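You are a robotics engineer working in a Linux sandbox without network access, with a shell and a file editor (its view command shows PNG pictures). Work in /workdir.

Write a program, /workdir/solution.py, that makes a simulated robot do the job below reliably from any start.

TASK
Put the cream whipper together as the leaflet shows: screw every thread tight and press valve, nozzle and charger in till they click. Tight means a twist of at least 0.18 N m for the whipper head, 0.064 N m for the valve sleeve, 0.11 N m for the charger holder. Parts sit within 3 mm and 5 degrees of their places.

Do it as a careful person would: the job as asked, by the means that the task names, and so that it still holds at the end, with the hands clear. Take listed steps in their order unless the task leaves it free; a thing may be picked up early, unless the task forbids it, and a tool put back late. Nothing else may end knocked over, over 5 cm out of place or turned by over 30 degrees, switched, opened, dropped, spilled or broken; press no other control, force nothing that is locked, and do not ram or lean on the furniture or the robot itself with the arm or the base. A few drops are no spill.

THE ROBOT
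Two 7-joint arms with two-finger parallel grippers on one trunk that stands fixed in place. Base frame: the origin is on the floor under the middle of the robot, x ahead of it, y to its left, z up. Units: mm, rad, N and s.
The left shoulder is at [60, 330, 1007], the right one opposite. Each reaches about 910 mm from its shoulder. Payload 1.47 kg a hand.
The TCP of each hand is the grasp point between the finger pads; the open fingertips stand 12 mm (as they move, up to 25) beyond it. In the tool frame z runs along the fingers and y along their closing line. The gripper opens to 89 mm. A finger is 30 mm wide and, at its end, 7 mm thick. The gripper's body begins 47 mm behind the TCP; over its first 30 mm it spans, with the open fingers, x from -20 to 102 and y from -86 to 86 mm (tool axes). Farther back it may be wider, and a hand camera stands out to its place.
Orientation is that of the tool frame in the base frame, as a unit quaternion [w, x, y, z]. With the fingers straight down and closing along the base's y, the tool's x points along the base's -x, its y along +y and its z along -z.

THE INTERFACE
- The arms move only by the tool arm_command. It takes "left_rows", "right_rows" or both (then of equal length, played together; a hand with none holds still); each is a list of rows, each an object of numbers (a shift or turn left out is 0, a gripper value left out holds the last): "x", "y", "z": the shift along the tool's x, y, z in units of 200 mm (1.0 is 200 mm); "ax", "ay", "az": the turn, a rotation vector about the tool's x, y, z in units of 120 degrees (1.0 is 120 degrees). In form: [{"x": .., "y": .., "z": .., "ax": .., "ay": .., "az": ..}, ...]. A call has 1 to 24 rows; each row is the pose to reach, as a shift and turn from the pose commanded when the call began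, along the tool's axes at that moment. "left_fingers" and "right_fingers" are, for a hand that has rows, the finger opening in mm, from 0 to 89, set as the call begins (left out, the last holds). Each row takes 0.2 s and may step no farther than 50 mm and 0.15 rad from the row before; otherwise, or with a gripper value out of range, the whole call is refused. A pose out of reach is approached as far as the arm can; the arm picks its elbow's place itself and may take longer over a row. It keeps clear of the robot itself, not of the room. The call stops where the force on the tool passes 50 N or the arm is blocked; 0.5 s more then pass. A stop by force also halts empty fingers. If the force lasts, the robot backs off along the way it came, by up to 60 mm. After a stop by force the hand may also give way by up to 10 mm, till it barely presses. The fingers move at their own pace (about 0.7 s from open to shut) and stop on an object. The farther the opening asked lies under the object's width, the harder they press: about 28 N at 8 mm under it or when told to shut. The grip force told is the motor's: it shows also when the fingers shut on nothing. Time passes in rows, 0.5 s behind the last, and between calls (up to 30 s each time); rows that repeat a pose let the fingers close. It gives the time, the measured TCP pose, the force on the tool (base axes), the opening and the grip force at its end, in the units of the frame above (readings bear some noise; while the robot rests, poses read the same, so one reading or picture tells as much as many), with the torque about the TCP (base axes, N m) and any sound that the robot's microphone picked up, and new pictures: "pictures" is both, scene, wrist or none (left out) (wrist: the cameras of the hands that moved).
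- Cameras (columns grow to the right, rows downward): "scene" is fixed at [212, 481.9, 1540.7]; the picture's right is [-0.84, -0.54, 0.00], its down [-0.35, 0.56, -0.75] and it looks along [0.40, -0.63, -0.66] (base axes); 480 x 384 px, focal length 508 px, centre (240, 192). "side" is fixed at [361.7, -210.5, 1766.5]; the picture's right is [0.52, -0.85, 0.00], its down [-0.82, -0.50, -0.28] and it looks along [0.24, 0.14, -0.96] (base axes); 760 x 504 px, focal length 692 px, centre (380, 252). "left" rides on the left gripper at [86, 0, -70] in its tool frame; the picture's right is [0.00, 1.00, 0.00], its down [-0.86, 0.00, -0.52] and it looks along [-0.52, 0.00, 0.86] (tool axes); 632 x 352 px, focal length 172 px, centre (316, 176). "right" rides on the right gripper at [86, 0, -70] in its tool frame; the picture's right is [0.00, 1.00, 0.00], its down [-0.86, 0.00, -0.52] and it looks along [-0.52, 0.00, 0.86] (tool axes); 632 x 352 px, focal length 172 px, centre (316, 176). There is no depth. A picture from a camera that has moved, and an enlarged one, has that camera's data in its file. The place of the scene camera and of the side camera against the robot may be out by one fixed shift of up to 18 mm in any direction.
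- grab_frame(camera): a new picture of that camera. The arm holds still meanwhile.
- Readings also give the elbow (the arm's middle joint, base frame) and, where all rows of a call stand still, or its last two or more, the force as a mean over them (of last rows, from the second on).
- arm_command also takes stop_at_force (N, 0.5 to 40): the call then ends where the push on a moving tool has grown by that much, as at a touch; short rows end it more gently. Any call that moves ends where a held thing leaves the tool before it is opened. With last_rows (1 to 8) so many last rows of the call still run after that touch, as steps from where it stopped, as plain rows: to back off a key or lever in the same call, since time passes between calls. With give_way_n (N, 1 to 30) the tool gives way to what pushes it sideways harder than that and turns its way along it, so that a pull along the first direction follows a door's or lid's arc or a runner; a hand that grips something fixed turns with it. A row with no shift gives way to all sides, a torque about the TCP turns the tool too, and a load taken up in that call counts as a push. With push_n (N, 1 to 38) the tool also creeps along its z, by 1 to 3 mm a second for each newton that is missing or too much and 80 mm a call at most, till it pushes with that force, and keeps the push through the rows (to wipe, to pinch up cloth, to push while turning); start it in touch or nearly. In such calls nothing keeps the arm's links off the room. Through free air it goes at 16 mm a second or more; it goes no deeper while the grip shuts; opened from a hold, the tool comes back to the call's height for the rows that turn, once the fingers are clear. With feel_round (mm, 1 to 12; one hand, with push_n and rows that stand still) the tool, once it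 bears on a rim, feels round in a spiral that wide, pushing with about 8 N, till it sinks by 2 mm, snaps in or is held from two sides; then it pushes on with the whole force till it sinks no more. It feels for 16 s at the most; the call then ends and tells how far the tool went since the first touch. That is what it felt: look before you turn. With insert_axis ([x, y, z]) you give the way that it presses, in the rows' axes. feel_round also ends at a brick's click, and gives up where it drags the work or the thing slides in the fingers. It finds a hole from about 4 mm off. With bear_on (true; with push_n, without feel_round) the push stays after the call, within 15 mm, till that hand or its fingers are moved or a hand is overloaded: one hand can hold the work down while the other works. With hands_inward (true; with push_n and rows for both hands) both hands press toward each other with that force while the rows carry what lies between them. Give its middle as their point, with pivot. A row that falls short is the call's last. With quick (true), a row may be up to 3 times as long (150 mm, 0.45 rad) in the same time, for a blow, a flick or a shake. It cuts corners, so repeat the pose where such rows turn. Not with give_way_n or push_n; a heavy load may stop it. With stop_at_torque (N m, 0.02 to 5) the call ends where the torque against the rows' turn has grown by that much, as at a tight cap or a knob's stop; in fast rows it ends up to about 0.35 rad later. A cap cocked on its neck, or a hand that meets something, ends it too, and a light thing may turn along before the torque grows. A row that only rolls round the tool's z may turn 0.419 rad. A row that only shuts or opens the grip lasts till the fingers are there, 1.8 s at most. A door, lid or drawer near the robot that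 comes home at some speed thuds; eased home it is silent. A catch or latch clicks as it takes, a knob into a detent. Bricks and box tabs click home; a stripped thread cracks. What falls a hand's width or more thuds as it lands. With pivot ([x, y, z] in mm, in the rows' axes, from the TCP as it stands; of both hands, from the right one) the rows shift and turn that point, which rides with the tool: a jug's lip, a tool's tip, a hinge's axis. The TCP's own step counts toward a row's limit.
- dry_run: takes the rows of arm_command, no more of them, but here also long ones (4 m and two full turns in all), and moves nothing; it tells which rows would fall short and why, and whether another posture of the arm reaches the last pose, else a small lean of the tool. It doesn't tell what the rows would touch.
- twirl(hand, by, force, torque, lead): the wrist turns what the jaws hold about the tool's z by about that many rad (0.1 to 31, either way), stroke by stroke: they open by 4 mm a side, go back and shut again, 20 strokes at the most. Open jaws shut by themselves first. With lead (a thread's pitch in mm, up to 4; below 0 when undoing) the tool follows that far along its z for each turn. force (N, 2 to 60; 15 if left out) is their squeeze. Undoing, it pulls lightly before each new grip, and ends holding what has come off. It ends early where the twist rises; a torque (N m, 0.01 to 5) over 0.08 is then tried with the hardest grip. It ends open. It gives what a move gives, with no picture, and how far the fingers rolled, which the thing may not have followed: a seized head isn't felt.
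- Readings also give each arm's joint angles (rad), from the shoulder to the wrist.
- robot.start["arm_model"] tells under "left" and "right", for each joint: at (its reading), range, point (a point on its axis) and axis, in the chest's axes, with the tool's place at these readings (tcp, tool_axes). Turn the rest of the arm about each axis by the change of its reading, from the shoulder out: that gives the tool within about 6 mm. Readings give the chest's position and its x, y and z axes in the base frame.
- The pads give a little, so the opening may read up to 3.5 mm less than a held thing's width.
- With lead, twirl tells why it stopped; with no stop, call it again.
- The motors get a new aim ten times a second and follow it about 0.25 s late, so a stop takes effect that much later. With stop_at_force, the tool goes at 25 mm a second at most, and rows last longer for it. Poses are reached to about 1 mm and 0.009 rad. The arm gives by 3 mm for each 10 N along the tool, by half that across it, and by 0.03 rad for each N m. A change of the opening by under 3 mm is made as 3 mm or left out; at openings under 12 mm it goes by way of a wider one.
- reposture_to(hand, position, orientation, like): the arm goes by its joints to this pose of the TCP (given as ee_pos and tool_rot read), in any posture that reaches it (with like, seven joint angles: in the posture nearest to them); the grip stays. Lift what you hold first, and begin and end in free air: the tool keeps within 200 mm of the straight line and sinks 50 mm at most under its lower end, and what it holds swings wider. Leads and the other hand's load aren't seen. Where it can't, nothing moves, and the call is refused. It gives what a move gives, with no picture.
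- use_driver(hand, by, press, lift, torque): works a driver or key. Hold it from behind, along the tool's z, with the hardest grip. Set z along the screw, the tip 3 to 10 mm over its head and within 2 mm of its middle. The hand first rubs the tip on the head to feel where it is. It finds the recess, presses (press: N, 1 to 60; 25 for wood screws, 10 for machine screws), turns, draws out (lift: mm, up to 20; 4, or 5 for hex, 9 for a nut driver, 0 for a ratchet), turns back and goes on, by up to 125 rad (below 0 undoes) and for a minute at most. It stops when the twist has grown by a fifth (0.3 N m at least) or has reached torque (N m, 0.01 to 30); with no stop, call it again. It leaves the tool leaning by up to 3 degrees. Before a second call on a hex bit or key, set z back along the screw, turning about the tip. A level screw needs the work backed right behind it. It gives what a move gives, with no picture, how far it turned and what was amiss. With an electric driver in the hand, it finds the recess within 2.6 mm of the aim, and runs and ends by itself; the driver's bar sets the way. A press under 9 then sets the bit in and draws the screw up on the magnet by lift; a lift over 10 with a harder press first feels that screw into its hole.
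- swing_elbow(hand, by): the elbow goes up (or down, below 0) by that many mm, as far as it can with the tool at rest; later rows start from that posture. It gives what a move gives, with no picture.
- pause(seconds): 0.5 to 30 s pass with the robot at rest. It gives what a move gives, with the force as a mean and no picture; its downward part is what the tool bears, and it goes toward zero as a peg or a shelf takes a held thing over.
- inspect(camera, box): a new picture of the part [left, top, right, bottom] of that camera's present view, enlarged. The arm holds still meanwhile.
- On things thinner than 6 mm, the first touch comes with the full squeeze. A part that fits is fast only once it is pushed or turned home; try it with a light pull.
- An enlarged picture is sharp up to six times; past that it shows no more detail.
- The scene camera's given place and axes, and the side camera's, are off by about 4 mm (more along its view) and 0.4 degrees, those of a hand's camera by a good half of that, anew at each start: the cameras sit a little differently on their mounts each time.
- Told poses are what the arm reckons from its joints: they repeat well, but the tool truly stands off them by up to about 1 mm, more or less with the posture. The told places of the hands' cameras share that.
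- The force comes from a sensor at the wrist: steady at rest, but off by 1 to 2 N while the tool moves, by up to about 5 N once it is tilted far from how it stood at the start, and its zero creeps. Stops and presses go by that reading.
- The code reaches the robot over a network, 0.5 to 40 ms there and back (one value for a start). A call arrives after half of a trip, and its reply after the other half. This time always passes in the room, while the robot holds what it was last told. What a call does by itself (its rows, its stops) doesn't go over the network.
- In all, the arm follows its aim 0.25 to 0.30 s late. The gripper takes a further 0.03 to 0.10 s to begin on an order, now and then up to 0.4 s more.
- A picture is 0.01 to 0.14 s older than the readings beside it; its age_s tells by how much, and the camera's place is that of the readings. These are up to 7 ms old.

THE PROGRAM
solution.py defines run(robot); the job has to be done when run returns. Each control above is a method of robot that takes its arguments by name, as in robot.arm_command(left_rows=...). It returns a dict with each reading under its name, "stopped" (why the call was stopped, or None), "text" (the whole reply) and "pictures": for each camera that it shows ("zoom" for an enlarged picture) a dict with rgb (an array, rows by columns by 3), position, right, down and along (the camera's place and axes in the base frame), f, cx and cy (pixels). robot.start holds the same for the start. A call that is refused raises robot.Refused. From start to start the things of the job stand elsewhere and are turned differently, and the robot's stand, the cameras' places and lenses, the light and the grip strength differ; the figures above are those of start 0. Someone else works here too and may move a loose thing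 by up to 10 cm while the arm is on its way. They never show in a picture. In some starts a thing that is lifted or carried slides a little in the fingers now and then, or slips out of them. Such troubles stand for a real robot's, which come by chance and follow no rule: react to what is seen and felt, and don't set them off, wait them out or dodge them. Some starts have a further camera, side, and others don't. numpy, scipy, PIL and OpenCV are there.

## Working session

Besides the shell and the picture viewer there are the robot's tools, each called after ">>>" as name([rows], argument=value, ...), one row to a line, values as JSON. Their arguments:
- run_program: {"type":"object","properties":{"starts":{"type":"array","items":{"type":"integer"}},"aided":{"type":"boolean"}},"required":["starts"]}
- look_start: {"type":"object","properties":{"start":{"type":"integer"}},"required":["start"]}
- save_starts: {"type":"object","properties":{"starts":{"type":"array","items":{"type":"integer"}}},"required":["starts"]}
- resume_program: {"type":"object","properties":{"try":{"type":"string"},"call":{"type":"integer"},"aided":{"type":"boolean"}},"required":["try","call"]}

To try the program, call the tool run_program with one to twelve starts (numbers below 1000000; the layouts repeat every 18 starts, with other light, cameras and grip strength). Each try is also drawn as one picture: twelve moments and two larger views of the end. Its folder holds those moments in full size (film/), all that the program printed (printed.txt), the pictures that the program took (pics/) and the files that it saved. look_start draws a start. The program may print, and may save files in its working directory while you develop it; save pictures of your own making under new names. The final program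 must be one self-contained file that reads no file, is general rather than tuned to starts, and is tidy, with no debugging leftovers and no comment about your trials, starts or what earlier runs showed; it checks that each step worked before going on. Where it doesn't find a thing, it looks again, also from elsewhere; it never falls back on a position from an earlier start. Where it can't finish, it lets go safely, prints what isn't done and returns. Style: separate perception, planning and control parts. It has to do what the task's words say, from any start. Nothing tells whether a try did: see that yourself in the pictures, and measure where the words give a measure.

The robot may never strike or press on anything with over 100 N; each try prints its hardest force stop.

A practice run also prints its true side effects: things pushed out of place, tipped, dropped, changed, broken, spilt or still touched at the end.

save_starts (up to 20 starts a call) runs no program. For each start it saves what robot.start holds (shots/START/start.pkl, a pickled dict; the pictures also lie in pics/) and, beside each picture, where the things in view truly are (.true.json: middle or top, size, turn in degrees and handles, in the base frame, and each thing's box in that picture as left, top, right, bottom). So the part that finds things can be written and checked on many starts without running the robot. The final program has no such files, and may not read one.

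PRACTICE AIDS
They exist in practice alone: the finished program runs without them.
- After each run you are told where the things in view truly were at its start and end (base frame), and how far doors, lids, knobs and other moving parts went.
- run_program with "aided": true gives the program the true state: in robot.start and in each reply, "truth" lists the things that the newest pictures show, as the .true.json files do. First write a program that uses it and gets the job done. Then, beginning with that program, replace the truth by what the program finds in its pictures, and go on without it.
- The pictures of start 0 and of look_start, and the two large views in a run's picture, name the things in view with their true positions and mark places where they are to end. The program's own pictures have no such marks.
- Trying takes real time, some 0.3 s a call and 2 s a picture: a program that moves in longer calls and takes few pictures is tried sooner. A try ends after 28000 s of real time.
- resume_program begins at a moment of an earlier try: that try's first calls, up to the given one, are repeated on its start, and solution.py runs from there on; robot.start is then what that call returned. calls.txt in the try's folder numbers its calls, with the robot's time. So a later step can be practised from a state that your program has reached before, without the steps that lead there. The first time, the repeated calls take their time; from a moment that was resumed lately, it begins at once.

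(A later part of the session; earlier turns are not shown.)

```bash
cd /workdir && cat src/g_arm.py; cat src/i_handle.py
```

```text
from f_plan import *
# ---8<---
# ============================================================================ control: one arm

class Setback(Exception):
    """A step went wrong in a way that a fresh look and another try may mend."""


class Arm:
    """Moves one arm to absolute poses and takes pictures with its hand camera."""

    def __init__(self, robot, side, readings):
        self.robot, self.side, self.readings = robot, side, readings
        chest = Pose(readings['chest position'], np.array(readings['chest axes']).T)
        self.kinematics = Kinematics(readings['arm_model'][side], chest)
        self.mount, self.wood = CAMERA_MOUNT, None
        self.aim, self.load = self.pose, None
        self.sounds, self.missed_goals = [], []

    def reading(self, name):
        return np.array(self.readings[f'{self.side}_{name}'], float)

    @property
    def pose(self):
        return Pose(self.reading('ee_pos'), Rotation.from_quat(np.roll(self.reading('tool_rot'), -1)).as_matrix())

    @property
    def opening(self):
        return float(self.reading('grip_width'))

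    @property
    def joints(self):
        return self.reading('joint angles')

    def has_hold(self):
        """Whether the fingers press on something; their force dips for a moment when a load slides."""
        if self.reading('grip_force') <= 1.0:
            self.call('pause', seconds=0.8)
        return self.reading('grip_force') > 1.0 and self.opening > 5.0

    def body(self):
        return arm_body(self.kinematics, self.joints, self.pose, self.opening)

    def call(self, name, **arguments):
        try:
            reply = getattr(self.robot, name)(**arguments)
        except self.robot.Refused as reason:
            raise Setback(f'{name} was refused: {reason}') from None
        self.readings.update(reply)
        self.sounds += re.findall('[a-z]+', str(reply.get('heard') or ''))
        return reply

    # ------------------------------------------------------------------------ moving

    def follow(self, poses, fingers=None, **options):
        """Play poses as the rows of one call."""
        start, rows = self.aim, []
        for pose in poses:
            step = start.inverse() * pose
            values = np.r_[step.p / 200.0, turn_vector(step.R) / np.radians(120.0)]
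            rows.append(dict(zip(('x', 'y', 'z', 'ax', 'ay', 'az'), values.tolist())))
        options[f'{self.side}_rows'] = rows
        if fingers is not None:
            options[f'{self.side}_fingers'] = float(np.clip(fingers, 0.0, 89.0))
        reply = self.call('arm_command', **options)
        self.aim = poses[-1]
        strayed = np.linalg.norm(self.aim.p - self.pose.p) > 1.8 + 0.4 * np.linalg.norm(self.reading('force'))
        if "on the row's line" in str(reply['stopped']):
            way = unit(self.aim.p - start.p)
            self.aim = Pose(start.p + (self.pose.p - start.p) @ way * way, self.aim.R)
        elif reply['stopped'] or 'push_n' in options or strayed:
            self.aim = self.pose
        elif len(poses) > 2:
            self.aim = self.aim.shifted(0.25 * (self.pose.p - self.aim.p))
        return reply

    def play(self, poses, fingers=None, **options):
        """Play any number of poses, until a stop; a load that has only slid in the fingers is carried on."""
        alarms = 0
        while True:
            batch = poses[:24]
            reply, done = self.follow(batch, fingers, **options), len(batch)
            if 'left the tool' in str(reply['stopped']) and (not self.load or self.has_hold()) and alarms < 5:
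                gaps = [np.linalg.norm(pose.p - self.aim.p) + 150.0 * np.linalg.norm(pose.R - self.aim.R) for pose in batch]
                done, alarms = int(np.argmin(gaps)), alarms + 1
            elif reply['stopped'] or done == len(poses):
                return reply
            poses = poses[done:]

    def move(self, goal, step=25.0, fingers=None, **options):
        """Go straight to a pose."""
        start, twist = self.aim, turn_vector(goal.R @ self.aim.R.T)
        count = int(np.ceil(max(np.linalg.norm(goal.p - start.p) / step, np.linalg.norm(twist) / 0.14, 1.0)))
        shares = np.arange(1, count + 1) / count
        return self.play([Pose(start.p + k * (goal.p - start.p), turn(k * twist) @ start.R) for k in shares],
                         fingers, **options)

    def go(self, goal, step=25.0, fingers=None):
        """Go straight to a pose through free air."""
        self.expect_free(self.move(goal, step, fingers))

    def expect_free(self, reply):
        if reply['stopped']:
            raise Setback(reply['stopped'].split(';')[0])
        if self.load and not self.has_hold():
            raise Setback(f'the {self.load.part.name} has slipped out of the fingers')

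    def touch(self, goal, force=4.0, step=2.0):
        """Creep toward a pose until something is felt; gives the distance that is left."""
        reply = self.move(goal, step, stop_at_force=force)
        if reply['stopped'] and 'as much as was asked' not in reply['stopped']:
            self.expect_free(reply)
        return float(np.linalg.norm(goal.p - self.aim.p))

    def reposture(self, goal):
        """Go to a pose by the joints, ending with the elbow up."""
        joints = self.kinematics.inverse(goal)
        if joints is None:
            raise Setback('a pose is out of reach')
        reply = self.call('reposture_to', hand=self.side, position=goal.p.tolist(), like=joints.tolist(),
                          orientation=np.roll(Rotation.from_matrix(goal.R).as_quat(), 1).tolist())
        self.aim = self.pose if reply['stopped'] else goal
        self.expect_free(reply)

    def grip(self, opening):
        return self.follow([self.aim], opening)

    def spread(self, opening):
        """Set the empty fingers; small changes go by way of a wider opening."""
        if 0.6 < abs(self.opening - opening) < 3.5:
            self.grip(opening + 7.0 if opening < 80.0 else opening - 7.0)
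        if abs(self.opening - opening) > 0.6:
            self.grip(opening)

    def twist(self):
        """The torque that resists a clockwise turn about the vertical, as a mean of several readings."""
        return float(np.mean([self.call('pause', seconds=0.5)[f'{self.side}_ft_torque'][2] for _ in range(3)]))

    # ------------------------------------------------------------------------ looking

    def picture(self, box):
        return self.call('inspect', camera=self.side, box=[float(edge) for edge in box])['pictures']['zoom']

    def view(self, picture):
        return View(picture, self.pose.p, self.opening, self.mount, self.wood)

    def look(self, point, field=260.0):
        """An enlarged picture centred on a point, about field mm wide there."""
        q = (self.pose * self.mount).local(point)
        half = FRAME_SIZE / np.clip(FRAME_SIZE[0] * np.linalg.norm(q) / (FOCAL_LENGTH * field), 1.0, 6.0) / 2
        centre = np.clip(FRAME_SIZE / 2 + FOCAL_LENGTH * q[:2] / max(q[2], 1.0), half, FRAME_SIZE - half)
        return self.view(self.picture(np.r_[centre - half, centre + half]))

    def panorama(self):
        """The upper middle of the camera's view, joined from nine enlarged pictures."""
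        size = FRAME_SIZE / 4.4
        corners = [np.array([FRAME_SIZE[0] / 2 + (i - 1.5) * size[0], j * size[1]]) for j in range(3) for i in range(3)]
        whole = self.picture(np.r_[0, 0, FRAME_SIZE])
        return self.view(stitch(whole, [self.picture(np.r_[corner, corner + size]) for corner in corners]))

    def calibrate(self):
        """Learn the camera's colour cast from the table ahead and its place from the open fingers."""
        self.spread(89.0)
        self.mount, self.wood = CAMERA_MOUNT, None
        self.wood = self.view(self.picture(np.r_[0, 0, FRAME_SIZE])).wood
        views = [self.look(self.pose([0.0, side * 44.5, 5.0]), 112.0) for side in (1, -1)]
        self.mount, share = calibrate_mount(views)
        return share > 0.6
from h_cell import *
# ---8<---
# ============================================================================ planning: laying the parts out

Relay = namedtuple('Relay', 'part arm grasp rest')
FAIR_COST = 1.8


def is_on_whipper(cell, part):
    """Whether the part whose turn it is stands on its seat."""
    return PARTS.index(part) == len(cell.fitted) and cell.is_on_seat(part, cell.poses[part])


def is_placed(cell):
    """Whether the bottle stands where the whipper is to be built; once begun, it stays where it is."""
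    return len(cell.fitted) > 1 or np.linalg.norm(cell.poses[BOTTLE].p - cell.site.place) < SITE_TOLERANCE


def crowds_site(cell, part):
    return clearance(cell.poses[part](part.skin), 0.0, crowding(cell.site)) < 8.0


def fitting_planner(cell, part, *without):
    """The right arm's planner, and the whipper's pose, for the time when a part's turn has come."""
    whipper = cell.poses[BOTTLE] if cell.steadying or HEAD in cell.fitted else Pose(cell.site.place, rot_z(WHIPPER_YAW))
    if HEAD not in cell.fitted:
        whipper = Pose(whipper.p, rot_z(WHIPPER_YAW))
    built = [(earlier, whipper * SEATS[earlier].place) for earlier in PARTS[:PARTS.index(part)]]
    left = cell.left.body() if cell.steadying else cell.site.body
    obstacles = cell.obstacles(part, *cell.fitted, *without) + built + left
    return Planner(cell.right.kinematics, cell.room, obstacles), whipper


def fitting_grasp(cell, part):
    """The best grasp by which the right hand can take a part and fit it when its turn has come, or None."""
    planner, whipper = fitting_planner(cell, part, *PARTS[:PARTS.index(part)])
    pose = cell.poses[part]
    grasps = itertools.islice(planner.grasps(part, pose, True, cell.failed_grasps[part]), 8)
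    return next((grasp for grasp in grasps if planner.fitting_pose(load_of(part, pose, grasp), whipper)), None)


def staging_place(cell, arm, load, near, worst=10.0):
    """Where an arm can lay its load for the right hand to take; failing that, where the right hand can fetch it."""
    part, planner = load.part, cell.planner(arm, load.part)
    obstacles = cell.obstacles(part) + crowding(cell.site)
    for taker in (fitting_planner(cell, part)[0], cell.planner(cell.right, part)):
        for rest in resting_places(part, near, cell.room, cell.board, obstacles):
            fresh = all(np.linalg.norm(rest(part.middle) - place) > 15.0 for place in cell.used_places[part])
            if fresh and planner.release(load, rest, worst) and taker.takes_easily(part, rest):
                return rest
    return None


def plan_relay(cell, part, arms):
    """The best way to lay a part somewhere handier, or None."""
    pose, plans = cell.poses[part], []
    for arm in arms:
        grasps = cell.planner(arm, part).grasps(part, pose, False, cell.failed_grasps[part])
        for grasp in itertools.islice(grasps, 3):
            rest = staging_place(cell, arm, load_of(part, pose, grasp), pose(part.middle))
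            if rest:
                plans.append(Relay(part, arm, grasp, rest))
                break
        if plans and plans[0].grasp.cost < 1.0:
            break
    return min(plans, key=lambda plan: plan.grasp.cost, default=None)


def hindering(cell, part, arms):
    """The few neighbours without which a part could be got at."""
    pose = cell.poses[part]
    gaps = {other: clearance(pose(part.skin), 0.0, [(other, cell.poses[other])])
            for other in cell.loose() if other is not part and not is_on_whipper(cell, other)}
    near = sorted((other for other in gaps if gaps[other] < 24.0), key=gaps.get)
    for count, arm in itertools.product(range(1, len(near) + 1), arms):
        if next(cell.planner(arm, part, *near[:count]).grasps(part, pose, False), None):
            return near[:count][::-1]
    return []


def next_relay(cell, parts, arms):
    """The relay that is due so that the parts can be fitted, if any, and the parts that can't be got at."""
    stuck = []
    for part in parts:
        grasp = None if crowds_site(cell, part) and not cell.steadying else fitting_grasp(cell, part)
        if grasp is None or grasp.cost > FAIR_COST:
            plan = plan_relay(cell, part, arms)
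            if plan and (grasp is None or plan.grasp.cost + 1.0 < grasp.cost):
                return plan, []
            stuck += [part] if grasp is None else []
    plans = (plan_relay(cell, other, arms) for part in stuck for other in hindering(cell, part, arms))
    return next(filter(None, plans), None), stuck


# ============================================================================ control: picking and placing

def squeeze(part, width):
    """The opening to ask for to hold a part: the soft seal has to be squashed."""
    return 23.5 if part is SEAL else max(width - 10.0, 0.0)


def pick(cell, arm, part, grasp, views):
    """Take a part, after a last look from just before it, and lift it a little."""
    cell.failed_grasps[part].append(grasp.tool)
    arm.spread(grasp.opening)
    cell.travel(arm, grasp.tool * Pose([0, 0, -APPROACH]))
    before = cell.poses[part]
    confirm(cell, arm, part, views)
    pose, anchor = cell.poses[part], GRIP_ZONES[part].height * UP
    swing = rot_z(turn_vector(pose.R @ before.R.T)[2])
    tool = grasp.tool.turned(swing, before(anchor)).shifted((pose(anchor) - before(anchor)) * [1, 1, 0])
    arm.go(tool * Pose([0, 0, 8.0 - APPROACH]))
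    if arm.touch(tool, 5.0, 3.0) > 2.0:
        raise Setback(f'the fingers met something on their way to the {part.name}')
    arm.grip(squeeze(part, grasp.width))
    if not arm.has_hold() or arm.opening > grasp.width + 3.5:
        arm.grip(grasp.opening)
        if len(cell.failed_grasps[part]) % 3 == 0:
            cell.forget(part)
        raise Setback(f'the fingers did not close on the {part.name}')
    cell.failed_grasps[part].pop()
    cell.empty_places[part].clear()
    cell.attempts[part] = 0
    cell.fast.discard(part)
    arm.load = load_of(part, cell.poses.pop(part), grasp._replace(tool=arm.pose))
    arm.go(arm.aim.shifted(lift_of(part) * UP), 8.0)


def let_go(cell, arm, opening):
    """Open the fingers and draw the hand back."""
    part, pose = arm.load.part, arm.pose * arm.load.held
    arm.load = None
    cell.note(part, pose)
    arm.grip(opening)
    arm.go(arm.aim * Pose([0, 0, -APPROACH]), 12.0)


def put_down(cell, arm, rest):
    part = arm.load.part
    cell.used_places[part].append(rest(part.middle))
    cell.examined.discard(part)
    release = cell.planner(arm).release(arm.load, rest, np.inf)
    if release is None:
        raise Setback(f'the {part.name} cannot be laid down there')
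    cell.travel(arm, release.tool.shifted(lift_of(part) * UP))
    arm.touch(release.tool, 3.0, 2.0)
    let_go(cell, arm, release.opening)
    cell.note(part, rest)


def put_away(cell, arm):
    """Set the bottle upright at its site, or lay any other load where it is handy."""
    part, pose = arm.load.part, arm.pose * arm.load.held
    if part is BOTTLE:
        rests = (Pose(cell.site.place, rot_z(yaw) @ align(pose.z, UP) @ pose.R) for yaw in sorted(wrap(TURNS), key=abs))
        rest = next((rest for rest in rests if cell.planner(arm).release(arm.load, rest)), None)
    else:
        rest = staging_place(cell, arm, arm.load, pose.p) or staging_place(cell, arm, arm.load, pose.p, np.inf)
    if rest is None:
        raise Setback(f'there is no place to lay the {part.name} down')
    put_down(cell, arm, rest)


def relay(cell, plan):
    part, arm = plan.part, plan.arm
    views = examine(cell, part, arm)
    plan = plan_relay(cell, part, [arm])
    if plan:
        pick(cell, arm, part, plan.grasp, views)
        put_down(cell, arm, plan.rest)


def move_bottle(cell):
    arm, views = cell.right, examine(cell, BOTTLE, cell.right)
    grasp = next(cell.planner(arm, BOTTLE).grasps(BOTTLE, cell.poses[BOTTLE], False, cell.failed_grasps[BOTTLE]), None)
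    if grasp is None:
        raise Setback('the bottle cannot be grasped')
    pick(cell, arm, BOTTLE, grasp, views)
    put_away(cell, arm)


def steady_bottle(cell):
    """Close the left hand round the bottle, while the right hand's camera watches that it stays where it is."""
    left, right = cell.left, cell.right
    sight_whipper(cell, examine(cell, BOTTLE, right))
    if not is_placed(cell):
        return
    place = cell.poses[BOTTLE].p
    site = site_at(place, Planner(left.kinematics, cell.room, cell.obstacles(*cell.fitted)))
    watch = site and Planner(right.kinematics, cell.room, cell.obstacles() + site.body).viewpoint(
        place + 90.0 * UP, 70.0, heading(-np.pi / 2), (260.0, 320.0, 400.0), right.missed_goals)
    if not watch:
        cell.examined.clear()
        raise Setback('the left hand cannot get at the bottle')
    cell.travel(right, watch)
    left.spread(85.0)
    path = hold_path(site.hold)
    left.reposture(path[0])
    cell.site, cell.steadying = site, True
    try:
        left.go(path[1])
        left.go(path[2])
        view = right.look(place + 70.0 * UP, 400.0)
        if sight_whipper(cell, [view]) < 0.2 or np.linalg.norm(cell.poses[BOTTLE].p - place) > 3.0:
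            raise Setback('the bottle has moved')
        if left.touch(site.hold, 3.0, 4.0) > 4.0:
            raise Setback('the left hand met something on its way to the bottle')
        left.grip(45.0)
        if abs(left.opening - 2 * BOTTLE.radius) > 4.0:
            raise Setback('the left hand did not close on the bottle')
    except Setback:
        cell.unsteady()
        raise


def lay_out(cell):
    """One step toward having the bottle at its site in the left hand, and every part where the right hand gets it."""
    unseen = [part for part in cell.loose() if part not in cell.examined]
    if unseen:
        examine(cell, min(unseen, key=lambda part: cell.poses[part].p[1]))
        return
    lying = [part for part in cell.loose() if not is_on_whipper(cell, part)]
    if cell.site is None:
        left = Planner(cell.left.kinematics, cell.room, [(BOARD, cell.board)])
        cell.site = choose_site(left, [(part, cell.poses[part]) for part in lying])
        if cell.site is None:
            raise Setback('there is no place at which to build the whipper')
    placed = is_placed(cell)
    plan, stuck = next_relay(cell, [part for part in lying if placed or crowds_site(cell, part)], [cell.right, cell.left])
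    if plan:
        relay(cell, plan)
    elif not placed:
        move_bottle(cell)
    elif lying and lying[0] in stuck:
        cell.forget(lying[0])
        raise Setback(f'the {lying[0].name} cannot be grasped')
    else:
        steady_bottle(cell)
```

```bash
cd /workdir && cat tr.sh lg.py | head -60; ./tr.sh 45:58 425 446 260
```

```text
awk -v a=$2 -v b=$3 '$1>=a && $1<=b' runs/$(printf %03d ${1%%:*})_start${1##*:}/trace.txt | sed -E 's/ +/ /g; s/\[ /[/g; s/arm_c //' | cut -c1-${4:-170}
"""compact log: python lg.py RUN [start] [all|from n]"""
import sys,glob,re
r=int(sys.argv[1]); s=sys.argv[2] if len(sys.argv)>2 else '*'
for d in sorted(glob.glob(f'/workdir/runs/{r:03d}_start{s}'),key=lambda d:int(d.split('start')[-1])):
    L=open(d+'/log.txt').read().split('\n'); print('==',d.split('/')[-1])
    if len(sys.argv)>3:
        a=int(sys.argv[3]); b=int(sys.argv[4]) if len(sys.argv)>4 else 10**6
        for l in L:
            m=re.match(r'\s*\d+ #(\d+) (.*)',l)
            if m and a<=int(m[1])<=b and m[2]!='-': print(m[1],re.sub(r'\s+',' ',m[2])[:170])
            elif not m and l: print(l[:170])
        continue
    out=[];seen={}
    for l in L:
        m=re.match(r'\s*\d+ #(\d+) (.*)',l)
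        if not m:
            if l: out.append('\n'+l[:150])
            continue
        n,t=m[1],re.sub(r'\s+',' ',m[2]).strip(); w=t.split()
        if w[0] in('SURVEY','STEADY') and not any(w[0] in o for o in out[:0]) and seen.setdefault(w[0]+'1',n)==n: continue
        if w[0]=='stroke' and w[1]=='True': out.append('T'+str(max(map(int,w[2:]))))
        elif w[0]=='PICK': out.append(f'{w[2][:3]}{"L" if w[1]=="left" else ""}{w[3][4:]}')
        elif w[0]=='PUT': out.append('>')
        elif 'is fitted' in t: out.append(f'[{w[2][:2].upper()}#{n}]')
        elif w[0] in('CAPSIZE','no','>>','STOP','CRASH','END','PRESS','stroke','SURVEY','STEADY') or (w[0]=='heard' and 'snap' not in t) or t.startswith('lower False') or 'NONE' in t or t.startswith('route None'):
            k=t[:40]; seen[k]=seen.get(k,0)+1
            if seen[k]<3: out.append(f'<#{n} {t.replace(">> Setback: ","!")[:110]}>')
    print(' '.join(out))
425 694.0 r grip<spread<pick p[408.2 19.2 903.3] b33 l0 dq0.55 F[0.1 -0.1 -0.1] Tz-0.010 w30.8/0.1 
426 697.8 r travel<pick<fit_next p[540.2 -13.3 861.5] b270 l0 dq0.18 F[0.4 0.2 0.1] Tz0.000 w30.8/0.1 
428 698.7 r go<pick<fit_next p[540.5 -13.2 852.8] b269 l0 dq0.18 F[-0.2 -0.1 0. ] Tz-0.010 w30.8/0.1 
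429 701.9 r touch<pick<fit_next p[540.3 -13.3 816.3] b269 l0 dq0.17 F[-0.1 0.1 -0.4] Tz-0.010 w30.8/0.1 
430 703.1 r grip<pick<fit_next p[540.3 -13.4 816.5] b269 l0 dq0.17 F[0.1 0.1 -0.3] Tz-0.010 w17.7/24.0 
431 704.3 r go<pick<fit_next p[540.5 -13.1 840.3] b269 l0 dq0.17 F[-0.1 0. -0.8] Tz-0.010 w17.7/24.1 
432 711.2 r travel<put_on<fit_next p[684.9 -257.2 842.7] b81 l8 dq0.69 F[0.4 0.4 0.2] Tz-0.010 w17.7/23.7 
433 716.2 r travel<put_on<fit_next p[508.5 -490.3 992.7] b80 l90 dq1.32 F[0.3 -1. -0.9] Tz-0.040 w17.7/23.6 
436 719.8 r go<put_on<fit_next p[526.2 -401.3 982.5] b80 l90 dq1.35 F[0.5 -1.3 -0.8] Tz0.010 w17.7/23.7 
437 721.8 r touch<lower<put_on p[526.5 -399.8 976.1] b80 l90 dq1.34 F[0.4 -0.4 -0.4] Tz-0.050 w17.7/22.8 the force on the tool changed by as much as was asked 
438 725.2 r push<lower<put_on p[526.4 -400.6 966.9] b80 l91 dq1.32 F[0. -1.1 0.4] Tz-0.030 w17.7/24.0 it sank and bears again, or is held from two sides snap [[-0.2, -0.3, -6.7]]
439 726.2 r grip<let_go<put_on p[526.4 -400.7 966.9] b80 l91 dq1.32 F[0. -1. -0.4] Tz-0.070 w29.6/0.1 
440 727.6 r go<let_go<put_on p[518.7 -445. 965.7] b80 l91 dq1.29 F[0.2 -0.7 -0.9] Tz-0.050 w29.6/0.0 
441 732.8 r travel<examine<fit_next p[465.9 -476.1 1046.1] b-6 l17 dq2.41 F[0.1 0. 0. ] Tz-0.030 w29.6/0.1 
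442 734.0 r swing straighten<travel<examine p[466.1 -476. 1045.8] b-6 l17 dq2.74 F[0. 0.1 0.3] Tz-0.030 w29.6/0.0 
443 738.4 r repos reposture<straighten<travel p[465.6 -475.7 1046.2] b-7 l17 dq0.00 F[-0.3 0.2 -0.1] Tz-0.040 w29.6/0.0 
445 740.2 r travel<examine<fit_next p[421.4 -276.6 1039. ] b-7 l17 dq0.41 F[-0.1 0.3 0. ] Tz-0.030 w29.6/0.1 
446 741.4 r repos reposture<straighten<travel p[421.7 -276.4 1039. ] b-7 l17 dq0.01 F[-0.1 0. 0.2] Tz-0.020 w29.6/0.0 
```

```bash
cd /workdir && cat src/f_plan.py
```

```text
from e_kinematics import *
# ---8<---
# ============================================================================ planning: grasps, routes and places

Grip = namedtuple('Grip', 'frame width offsets depths cost')
Grasp = namedtuple('Grasp', 'tool opening width cost')
Load = namedtuple('Load', 'part held width')
GripZone = namedtuple('GripZone', 'height radius depths fitting_offsets other_offsets')
GRIP_ZONES = {
    BOTTLE: GripZone(135.0, 21.0, (16.0, 12.0), (0.0,), ()),
    SEAL: GripZone(7.0, 21.0, (3.5, 2.0), (0.0,), (-6.0, 6.0)),
    HEAD: GripZone(28.0, 28.0, (20.0, 15.0, 11.0), (0.0,), (-6.0, 6.0)),
    VALVE: GripZone(16.0, 6.8, (5.3, 4.2, 3.2), (-11.5, -13.0), (0.0, -6.0, 6.0, 12.0)),
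    SLEEVE: GripZone(14.0, 11.0, (9.0, 7.0, 5.0, 3.5), (-11.5, -15.0), (0.0, -6.0, 7.0, 14.0)),
    NOZZLE: GripZone(9.0, 9.0, (7.3, 5.5, 3.8), (-9.0, -12.0), (0.0, -5.0, 6.0, 12.0)),
    CHARGER: GripZone(36.0, 9.0, (7.3, 5.5, 3.8), (0.0, 6.0, -7.0, -14.0), (14.0, 21.0, -21.0)),
    HOLDER: GripZone(37.0, 13.4, (11.0, 8.0, 5.5, 3.8), (-8.0, 0.0, 7.0, -16.0, -23.0), (16.0, 24.0))}
SIDE_GRIP = np.array([[0.0, 0.0, -1.0], [0.0, 1.0, 0.0], [1.0, 0.0, 0.0]])
APPROACH = 45.0
WHIPPER_YAW = np.radians(-95.0)


def load_of(part, pose, grasp):
    """How a part will sit in the hand once the fingers have centred it and squared it."""
    held = grasp.tool.inverse() * pose
    by_its_ends = abs(held.z[1]) > 0.7
    anchor = part.middle if by_its_ends else GRIP_ZONES[part].height * UP
    held = held.turned(align(held.z, held.z * ([0, 1, 0] if by_its_ends else [1, 0, 1])), held(anchor))
    return Load(part, held.shifted([0.0, -held(anchor)[1], 0.0]), grasp.width)


def lift_of(part):
    return 14.0 if part is BOTTLE else 24.0


def lookout(part, tool):
    """Above and behind the pose that fits a part: the camera sees both the part and its seat."""
    behind = 90.0 * tool.z if part in SLENDER else 60.0 * tool.R[:, 0]
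    return tool.shifted((SEATS[part].entry + 16.0) * UP - behind * [1, 1, 0])


class Planner:
    """Plans for one arm among obstacles."""

    def __init__(self, kinematics, room, obstacles):
        self.kinematics, self.room = kinematics, room
        self.obstacles = [(room, Pose([0, 0, 0]))] + list(obstacles)

    def gap(self, tools, opening, load=None, also=()):
        """The room around the hand and its load at each of several poses."""
        hand = gripper(opening)
        points, margins = hand.skin, hand.margins
        if load:
            skin = load.held(load.part.skin[::3])
            points, margins = np.vstack([points, skin]), np.r_[margins, np.zeros(len(skin))]
        return clearance(np.array([tool(points) for tool in tools]), margins, self.obstacles + list(also))

    def posture(self, tool, slack=6.0):
        """Joint angles that reach a pose with the arm clear of things, or None."""
        joints = self.kinematics.inverse(tool, slack)
        if joints is None:
            return None
        _, elbow, wrist, end = self.kinematics.links(joints)
        line = np.vstack([np.linspace(elbow, wrist, 8), np.linspace((elbow + wrist) / 2, end, 5)])
        return joints if clearance(line, LINK_RADIUS, self.obstacles) > 5.0 else None

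    def reaches(self, tool, back=APPROACH, slack=6.0):
        """Whether the arm reaches a pose straight from some way behind it, with some slack before it is stretched."""
        near = self.posture(tool, slack)
        far = self.posture(tool * Pose([0, 0, -back]), slack) if back and near is not None else near
        return far is not None and np.abs(near - far).max() < 0.6 and abs(near[6]) < 2.85 and near[5] > 0

    # ------------------------------------------------------------------------ grasps

    @staticmethod
    def side_grips(part, pose, for_fitting):
        """Grips whose closing line crosses the part's axis."""
        zone = GRIP_ZONES[part]
        offsets = zone.fitting_offsets if for_fitting else sorted(zone.fitting_offsets + zone.other_offsets, key=abs)
        spins = np.arange(0.0, 2 * np.pi, np.radians(7.5)) + azimuth(UP @ pose.R)
        pitches = np.arange(-180.0, 180.0, 7.5)
        if for_fitting:
            pitches = np.array([0, -5, 5, -10, 10, -15, 15, -22] if part in SLENDER else [-90, -97, -83, -105, -75, -68])
        if part not in SLENDER:
            spins, pitches = spins[::2], pitches[np.abs(pitches + 90) < (25 if part is BOTTLE else 46)]
        pitches = np.radians(pitches)
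        axes = (pose.R @ np.array([rot_z(spin) for spin in spins]) @ SIDE_GRIP)[:, None] @ np.array([rot_y(p) for p in pitches])
        lean, slope = np.arccos(np.clip(-axes[..., 2, 2], -1, 1)), np.abs(np.arcsin(np.clip(axes[..., 2, 1], -1, 1)))
        skew = np.abs(wrap(2 * pitches + (0.0 if part in SLENDER else np.pi))) / 2
        good = (lean < np.radians(50 if on_end(part, pose) else 36)) & (slope < np.radians(23))
        return [Grip(Pose(pose(zone.height * UP), R), 2 * zone.radius, offsets, zone.depths, cost)
                for R, cost in zip(axes[good], (2.0 * lean + 4.0 * slope + 2.0 * skew)[good])]

    @staticmethod
    def righting_grips(part, pose):
        """Slanting grips of an overturned part, by which it can be turned toward upright."""
        grips = []
        for closing, lean in itertools.product(pose(circle(1.0, 0.25)) - pose.p, np.radians(np.outer([70, 60, 50, 42], [1, -1]).ravel())):
            along = turn(lean * closing) @ unit(closing[2] * closing - UP)
            frame = Pose(pose(part.middle), np.stack([np.cross(closing, along), closing, along], 1))
            if abs(closing[2]) < 0.3 and -along @ pose.z > pose.z[2]:
                cost = 2.0 * angle_between(-along, pose.z) + 4.0 * abs(closing[2])
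                grips.append(Grip(frame, 2 * part.radius, (0.0, 7.0, -7.0, 12.0, -12.0), (10.0, 5.0, 2.5, 1.0), cost))
        return grips

    @staticmethod
    def end_grips(part, pose):
        """Grips of a lying part from end to end."""
        grips, depths = [], (part.radius - 2.5, 3.0)
        for closing, lean in itertools.product((pose.z, -pose.z), np.radians([0.0, 12.0, -12.0, 24.0, -24.0])):
            along = turn(lean * closing) @ unit(closing[2] * closing - UP)
            frame = Pose(pose(part.middle), np.stack([np.cross(closing, along), closing, along], 1))
            grips.append(Grip(frame, part.length, (0.0, -6.0, 6.0, -10.0, 10.0), depths, 1.0 + 2.0 * abs(lean)))
        return grips

    def is_open(self, grasp, part, pose, spare):
        """Whether the open hand gets to a grasp with room to spare on both sides of the fingers."""
        path = [grasp.tool * Pose([0, 0, -back]) for back in (0.0, 15.0, APPROACH)]
        return (self.gap(path, grasp.opening + 2 * spare).min() > 1.0
                and self.gap(path, grasp.opening, also=[(part, pose)]).min() > 1.0
                and self.gap([grasp.tool.shifted(lift_of(part) * UP)], grasp.width)[0] > 1.0)

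    def grasps(self, part, pose, for_fitting, failed=()):
        """Grasps of a part that are free and within reach, the best first; those like failed ones come later."""
        grips, options = self.side_grips(part, pose, for_fitting), []
        if part in SLENDER and not for_fitting and abs(pose.z[2]) < 0.4:
            grips += self.end_grips(part, pose)
        if overturned(part, pose):
            grips = [] if for_fitting else self.righting_grips(part, pose)
        for frame, width, offsets, depths, cost in grips:
            if self.reaches(frame * Pose([-offsets[0], 0.0, -18.0])):
                cost += 0.1 * abs(wrap(azimuth(frame.R[:, 0]) - azimuth(frame.p - self.kinematics.shoulder)))
                for (i, offset), (j, depth) in itertools.product(enumerate(offsets), enumerate(depths)):
                    tool = frame * Pose([-offset, 0.0, depth - finger_tip(width)])
                    doubt = sum(np.linalg.norm(tool.p - old.p) < 5.0 and np.trace(tool.R.T @ old.R) > 2.97 for old in failed)
                    options += [(Grasp(tool, width + 2 * gap, width, cost + 0.25 * i + 0.35 * j + doubt + extra), spare)
                                for gap, spare, extra in ((6.5, 2.0, 0.0), (4.0, 1.5, 0.3), (2.5, 0.3, 1.0))]
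        done = set()
        for grasp, spare in sorted(options, key=lambda option: option[0].cost):
            if grasp.tool in done or self.gap([grasp.tool], grasp.width)[0] < 1.0:
                done.add(grasp.tool)
            elif self.is_open(grasp, part, pose, spare) and self.reaches(grasp.tool):
                done.add(grasp.tool)
                yield grasp

    def takes_easily(self, part, rest):
        """Whether a part resting there could be taken for fitting from straight above, with room to spare."""
        zone = GRIP_ZONES[part]
        bearings = [azimuth(rest.z)] if part in SLENDER else azimuth(rest.R[:, 1]) + np.array([0.0, np.pi])
        for R in map(tool_axes, bearings):
            back = [zone.fitting_offsets[0], 0.0, finger_tip(2 * zone.radius) - zone.depths[-1]]
            tool = Pose(rest(zone.height * UP) - R @ back, R)
            path = [tool * Pose([0, 0, -lift]) for lift in (8.0, APPROACH + 25.0)]
            if self.reaches(tool, APPROACH + 25.0, 25.0) and self.gap(path, 2 * zone.radius + 22.0).min() > 8.0:
                return True
        return False

    def release(self, load, rest, worst=10.0):
        """The gentlest way to lay a load down in a resting pose, or None; its cost is about how far the load falls.

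        A load that sits too far askew in the fingers is set on its edge, to settle by itself.
        """
        exact, opening, skin = rest * load.held.inverse(), min(load.width + 12.0, 89.0), load.part.skin
        if load.part in SLENDER:
            exact = exact.turned(turn(rest.z * np.arctan2(np.cross(UP, exact.z) @ rest.z, -exact.z[2])), rest.p)
        lean = turn_vector(align(exact.z, -UP))
        for limit, penalty in ((1.25 if load.part is HEAD else 0.8, 0.0), (0.4, 11.0), (0.0, 11.0)):
            tool = exact.turned(turn(max(np.linalg.norm(lean) - limit, 0.0) * unit(lean)), rest(load.part.middle))
            tool = tool.shifted((rest(skin)[:, 2].min() - (tool * load.held)(skin)[:, 2].min()) * UP)
            heights = [height for height in (0.7, 3.0, 6.0, 10.0, 14.0, 19.0) if height + penalty <= worst]
            for height in heights if heights and self.reaches(tool) else ():
                raised = tool.shifted(height * UP)
                if min(self.gap([raised], width)[0] for width in (load.width, opening + 4.0)) > 1.2:
                    return Grasp(raised, opening, load.width, height + penalty)
        return None

    def fitting_pose(self, load, whipper):
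        """The tool's pose that holds its load at its seat, or None."""
        part, held = load.part, load.held
        upright = align(held.z, UP)
        if part is HEAD:
            bearing = azimuth(upright[:, 1]) + np.pi / 2 + WHIPPER_YAW + 0.15 - azimuth(upright @ held.R[:, 0])
        else:
            bearing = azimuth(-whipper.R[:, 0]) if part in SLENDER else 0.7
        for turned in np.radians([0.0, -12.0, 12.0, -25.0, 25.0, -40.0, 40.0]):
            R = rot_z(bearing + turned - np.pi / 2 - azimuth(upright[:, 1])) @ upright
            tool = Pose(whipper(SEATS[part].place.p) - R @ held.p, R)
            lowest = tool.shifted((SEATS[part].entry if part is SEAL else 0.0) * UP)
            watch = lookout(part, tool)
            if (self.reaches(tool, 0.0) and self.reaches(watch, 0.0) and self.gap([watch], load.width, load)[0] > 10.0
                    and min(self.gap([lowest], load.width + extra)[0] for extra in (0.0, 12.0)) > 0.5):
                return tool
        return None

    # ------------------------------------------------------------------------ looking

    def viewpoint(self, target, size, aside, distances, shunned):
        """A pose from which the camera sees a thing of some size from above and somewhat aside, or None."""
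        radial = azimuth(target - self.kinematics.shoulder)
        tries = itertools.product(distances, (1.0, 0.5), (0.15, 0.5, -0.15), (0.3, 0.65, 0.0), (0.0, 0.9, -0.9))
        for distance, share, short, lean, twist in tries:
            ray = unit(UP + share * aside - short * heading(radial))
            R = tool_axes(radial + twist, lean)
            tool = Pose(target + distance * ray - R @ CAMERA_MOUNT.p, R)
            seen = (tool * CAMERA_MOUNT).local(target)
            sight = target + np.arange(size + 20.0, distance, 15.0)[:, None] * ray
            if (-0.7 < seen[1] / seen[2] < -0.05 and abs(seen[0] / seen[2]) < 0.9 and self.reaches(tool, 0.0)
                    and all(np.linalg.norm(tool.p - pose.p) > 70.0 for pose in shunned)
                    and clearance(sight, 12.0, self.obstacles) > 0
                    and all(self.gap([tool], opening)[0] > 15.0 for opening in (89.0, 45.0, 0.0))):
                return tool
        return None

    # ------------------------------------------------------------------------ routes

    def stance(self, tool, joints):
        """A pose as place, lean and bearing; the bearing counts on from where the wrist can turn."""
        lean = turn_vector(align(-UP, tool.z))
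        usual = azimuth(tool.p - self.kinematics.shoulder) - joints[6] * self.kinematics.signs[6]
        return np.r_[tool.p, lean, usual + wrap(azimuth(turn(-lean) @ tool.R[:, 0]) - usual)]

    @staticmethod
    def leg(start, end, step):
        """The poses between two stances."""
        span = end - start
        count = int(np.ceil(max(np.linalg.norm(span[:3]) / step, (np.linalg.norm(span[3:6]) + abs(span[6])) / 0.14, 1)))
        stances = start + np.arange(1, count + 1)[:, None] / count * span
        return [Pose(s[:3], turn(s[3:6]) @ tool_axes(s[6])) for s in stances]

    def waypoints(self, start, goal):
        """Stances through which a route may lead."""
        low, high = sorted((start[2], goal[2]))
        across = np.arange(min(start[1], goal[1]) - 110.0, max(start[1], goal[1]) + 130.0, 70.0)
        places = [start[:2], goal[:2], *itertools.product(self.room.front + np.arange(-40.0, 290.0, 40.0), across)]
        heights = np.unique(np.round([low, low + 28.0, low + 75.0, high + 20.0, max(high + 70.0, 1070.0)]))
        turns = np.unique(np.round([start[3:], goal[3:], np.r_[0, 0, 0, goal[6]], np.r_[0, 0, 0, start[6]]], 2), axis=0)
        return np.array([np.r_[place, height, axes] for place in places for height in heights for axes in turns])

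    def route(self, tool, joints, goal, opening, load=None):
        """Legs, as pairs of stances, from a pose to a goal; a load is kept low and over the table. None if no way."""
        final = self.kinematics.inverse(goal)
        if final is None or self.gap([goal], opening, load)[0] < -2.0:
            return None
        nodes = np.array([self.stance(tool, joints), self.stance(goal, final)])
        ends, end_margins = nodes[:, :3], np.minimum(self.gap([tool, goal], opening, load) - 0.7, 9.0)

        def are_clear(poses):
            near_end = np.linalg.norm(np.array([pose.p for pose in poses])[:, None] - ends, axis=-1) < 70.0
            return self.gap(poses, opening, load) > np.where(near_end, end_margins, 9.0).min(axis=1)

        def is_free(a, b):
            poses = self.leg(a, b, 14.0)
            if not (are_clear(poses[::-4]).all() and are_clear(poses).all()):
                return False
            postures = [self.posture(pose, 1.0) for pose in poses[::-2]]
            return all(q is not None and q[5] > 0 for q in postures) and np.all(np.abs(np.diff(postures, axis=0)) < 0.9)

        if (not load or abs(goal.p[2] - tool.p[2]) < 30.0) and is_free(*nodes):
            return [nodes]
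        nodes = np.vstack([nodes, self.waypoints(*nodes)])
        span = nodes[:, None].astype(np.float32) - nodes[None].astype(np.float32)
        cost = np.linalg.norm(span[..., :3], axis=-1) + 70.0 * np.linalg.norm(span[..., 3:], axis=-1)
        risk = 1 + (nodes[:, 2] - nodes[:, 2].min()) / 50.0 + 6.0 * ramp(self.room.inset(nodes), 50.0, 0.0)
        careful = load and shortest_way(nodes, cost * (risk[:, None] + risk[None]) / 2 + 60.0, is_free)
        return careful or shortest_way(nodes, cost + 60.0, is_free)


def shortest_way(nodes, cost, is_free):
    """The cheapest chain of free legs from the first node to the second; legs are checked only when they count."""
    usable, queue, reached = {1: True}, [(cost[0, 1], 0.0, 0, None)], {}
    for _ in range(6000):
        if not queue:
            break
        _, spent, node, parent = heapq.heappop(queue)
        if node in reached:
            continue
        if parent is not None:
            if node not in usable:
                usable[node] = is_free(nodes[node], nodes[node])
            if not (usable[node] and is_free(nodes[parent], nodes[node])):
                continue
        reached[node] = parent
        if node == 1:
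            legs = []
            while reached[node] is not None:
                legs.insert(0, nodes[[reached[node], node]])
                node = reached[node]
            return legs
        for other in [1, *np.argsort(cost[node] + 1.3 * cost[:, 1])]:
            if other not in reached and usable.get(other, True):
                total = spent + cost[node, other]
                heapq.heappush(queue, (total + (other != 1) * 1.3 * cost[other, 1], total, other, node))
    return None


Site = namedtuple('Site', 'place hold body')
HOLD_APPROACH = 75.0
SITE_TOLERANCE = 10.0


def hold_pose(place, bearing):
    """The left hand round the bottle's waist, leaning down, with its camera underneath."""
    R = tool_axes(bearing, np.radians(68.0), np.pi)
    return Pose(np.r_[place[:2], TABLE + 89.0] - 13.0 * R[:, 2], R)


def hold_path(hold):
    """From free air down to the hold."""
    far = hold * Pose([0, 0, -190.0])
    return [far.shifted(80.0 * UP), far, hold * Pose([0, 0, -HOLD_APPROACH]), hold]


def site_at(place, left):
    """The best way for the left arm's planner to steady a bottle at a place, or None."""
    radial = azimuth(place - left.kinematics.shoulder)
    for turned in np.radians([12.0, 18.0, -12.0, 24.0, -18.0]):
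        path = hold_path(hold_pose(place, radial + turned))
        postures = [left.posture(tool, 8.0) for tool in path]
        if (all(q is not None and q[5] < 0 for q in postures) and np.ptp([q[6] for q in postures]) < 1.0
                and left.gap(path, 85.0).min() > 2.0):
            body = arm_body(left.kinematics, postures[-1], path[-1], 62.0, ARM_BERTH + 12.0)
            return Site(np.r_[place[:2], TABLE], path[-1], body)
    return None


def crowding(site):
    """The room that the bottle, the hand that steadies it and the hand that works on it take up."""
    column = Shape('column', Lathe('steel', [(0, 52), (140, 52)]))
    return site.body[:1] + [(gripper(85.0), site.hold * Pose([0, 0, -HOLD_APPROACH])), (column, Pose(site.place))]


def choose_site(left, parts):
    """Where to build the whipper: well inside the table and the left arm's reach, to the right, in the way of few parts."""
    room, options = left.room, []
    for inset, y in itertools.product(np.arange(85.0, 170.0, 15.0), np.arange(-440.0, -150.0, 15.0)):
        site = site_at(np.array([room.front + inset, y, TABLE]), left)
        if site:
            gaps = np.array([clearance(pose(part.skin), 0.0, crowding(site)) for part, pose in parts])
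            cost = 2.0 * np.sum(gaps < 8.0) + np.sum(1 - np.clip(gaps, 0, 30) / 30) + abs(inset - 125.0) / 30.0 + y / 120.0
            options.append((cost, site))
    return next((site for _, site in sorted(options, key=lambda option: option[0])
                 if all(site_at(site.place + shift, left) for shift in SITE_TOLERANCE * circle(1.0, 1.0))), None)


def resting_places(part, near, room, board, obstacles):
    """Free level resting poses for a part, on the table or the board, the nearest first."""
    grid = level_grid((room.front + 150.0, room.left - 420.0), (130.0, 400.0), 20.0, TABLE).reshape(-1, 3)
    options = []
    for yaw in np.radians([0.0, 45.0, 90.0, -45.0, -90.0, 135.0]):
        R = align(UP, heading(yaw)) if part in SLENDER else rot_z(yaw - np.pi / 2)
        rest = Pose(part.radius * UP - R @ part.middle if part in SLENDER else 0 * UP, R)
        skins = grid[:, None] + rest(part.surface(12.0))
        beyond_board = np.max(np.abs(board.local(skins)[..., :2]) - BOARD.solids[0].half[:2], axis=-1)
        on_board, inset = beyond_board.max(axis=1) < -12.0, room.inset(skins).min(axis=1)
        gap = clearance(skins + (10.0 * on_board[:, None, None] + 14.0) * UP, 0.0, obstacles)
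        apart = clearance(skins, 0.0, [(shape, pose) for shape, pose in obstacles if shape in PARTS])
        good = (on_board | (beyond_board.min(axis=1) > 15.0)) & (inset > 28.0) & (gap > 13.0) & (apart > 26.0)
        risk = np.linalg.norm(grid - near, axis=1) + 200.0 * ramp(inset, 80.0, 25.0) + 60.0 * on_board + 10.0 * abs(yaw)
        options += [(risk[i], rest.shifted(grid[i] + 10.0 * on_board[i] * UP)) for i in np.flatnonzero(good)]
    return [rest for _, rest in sorted(options, key=lambda option: option[0])]
```

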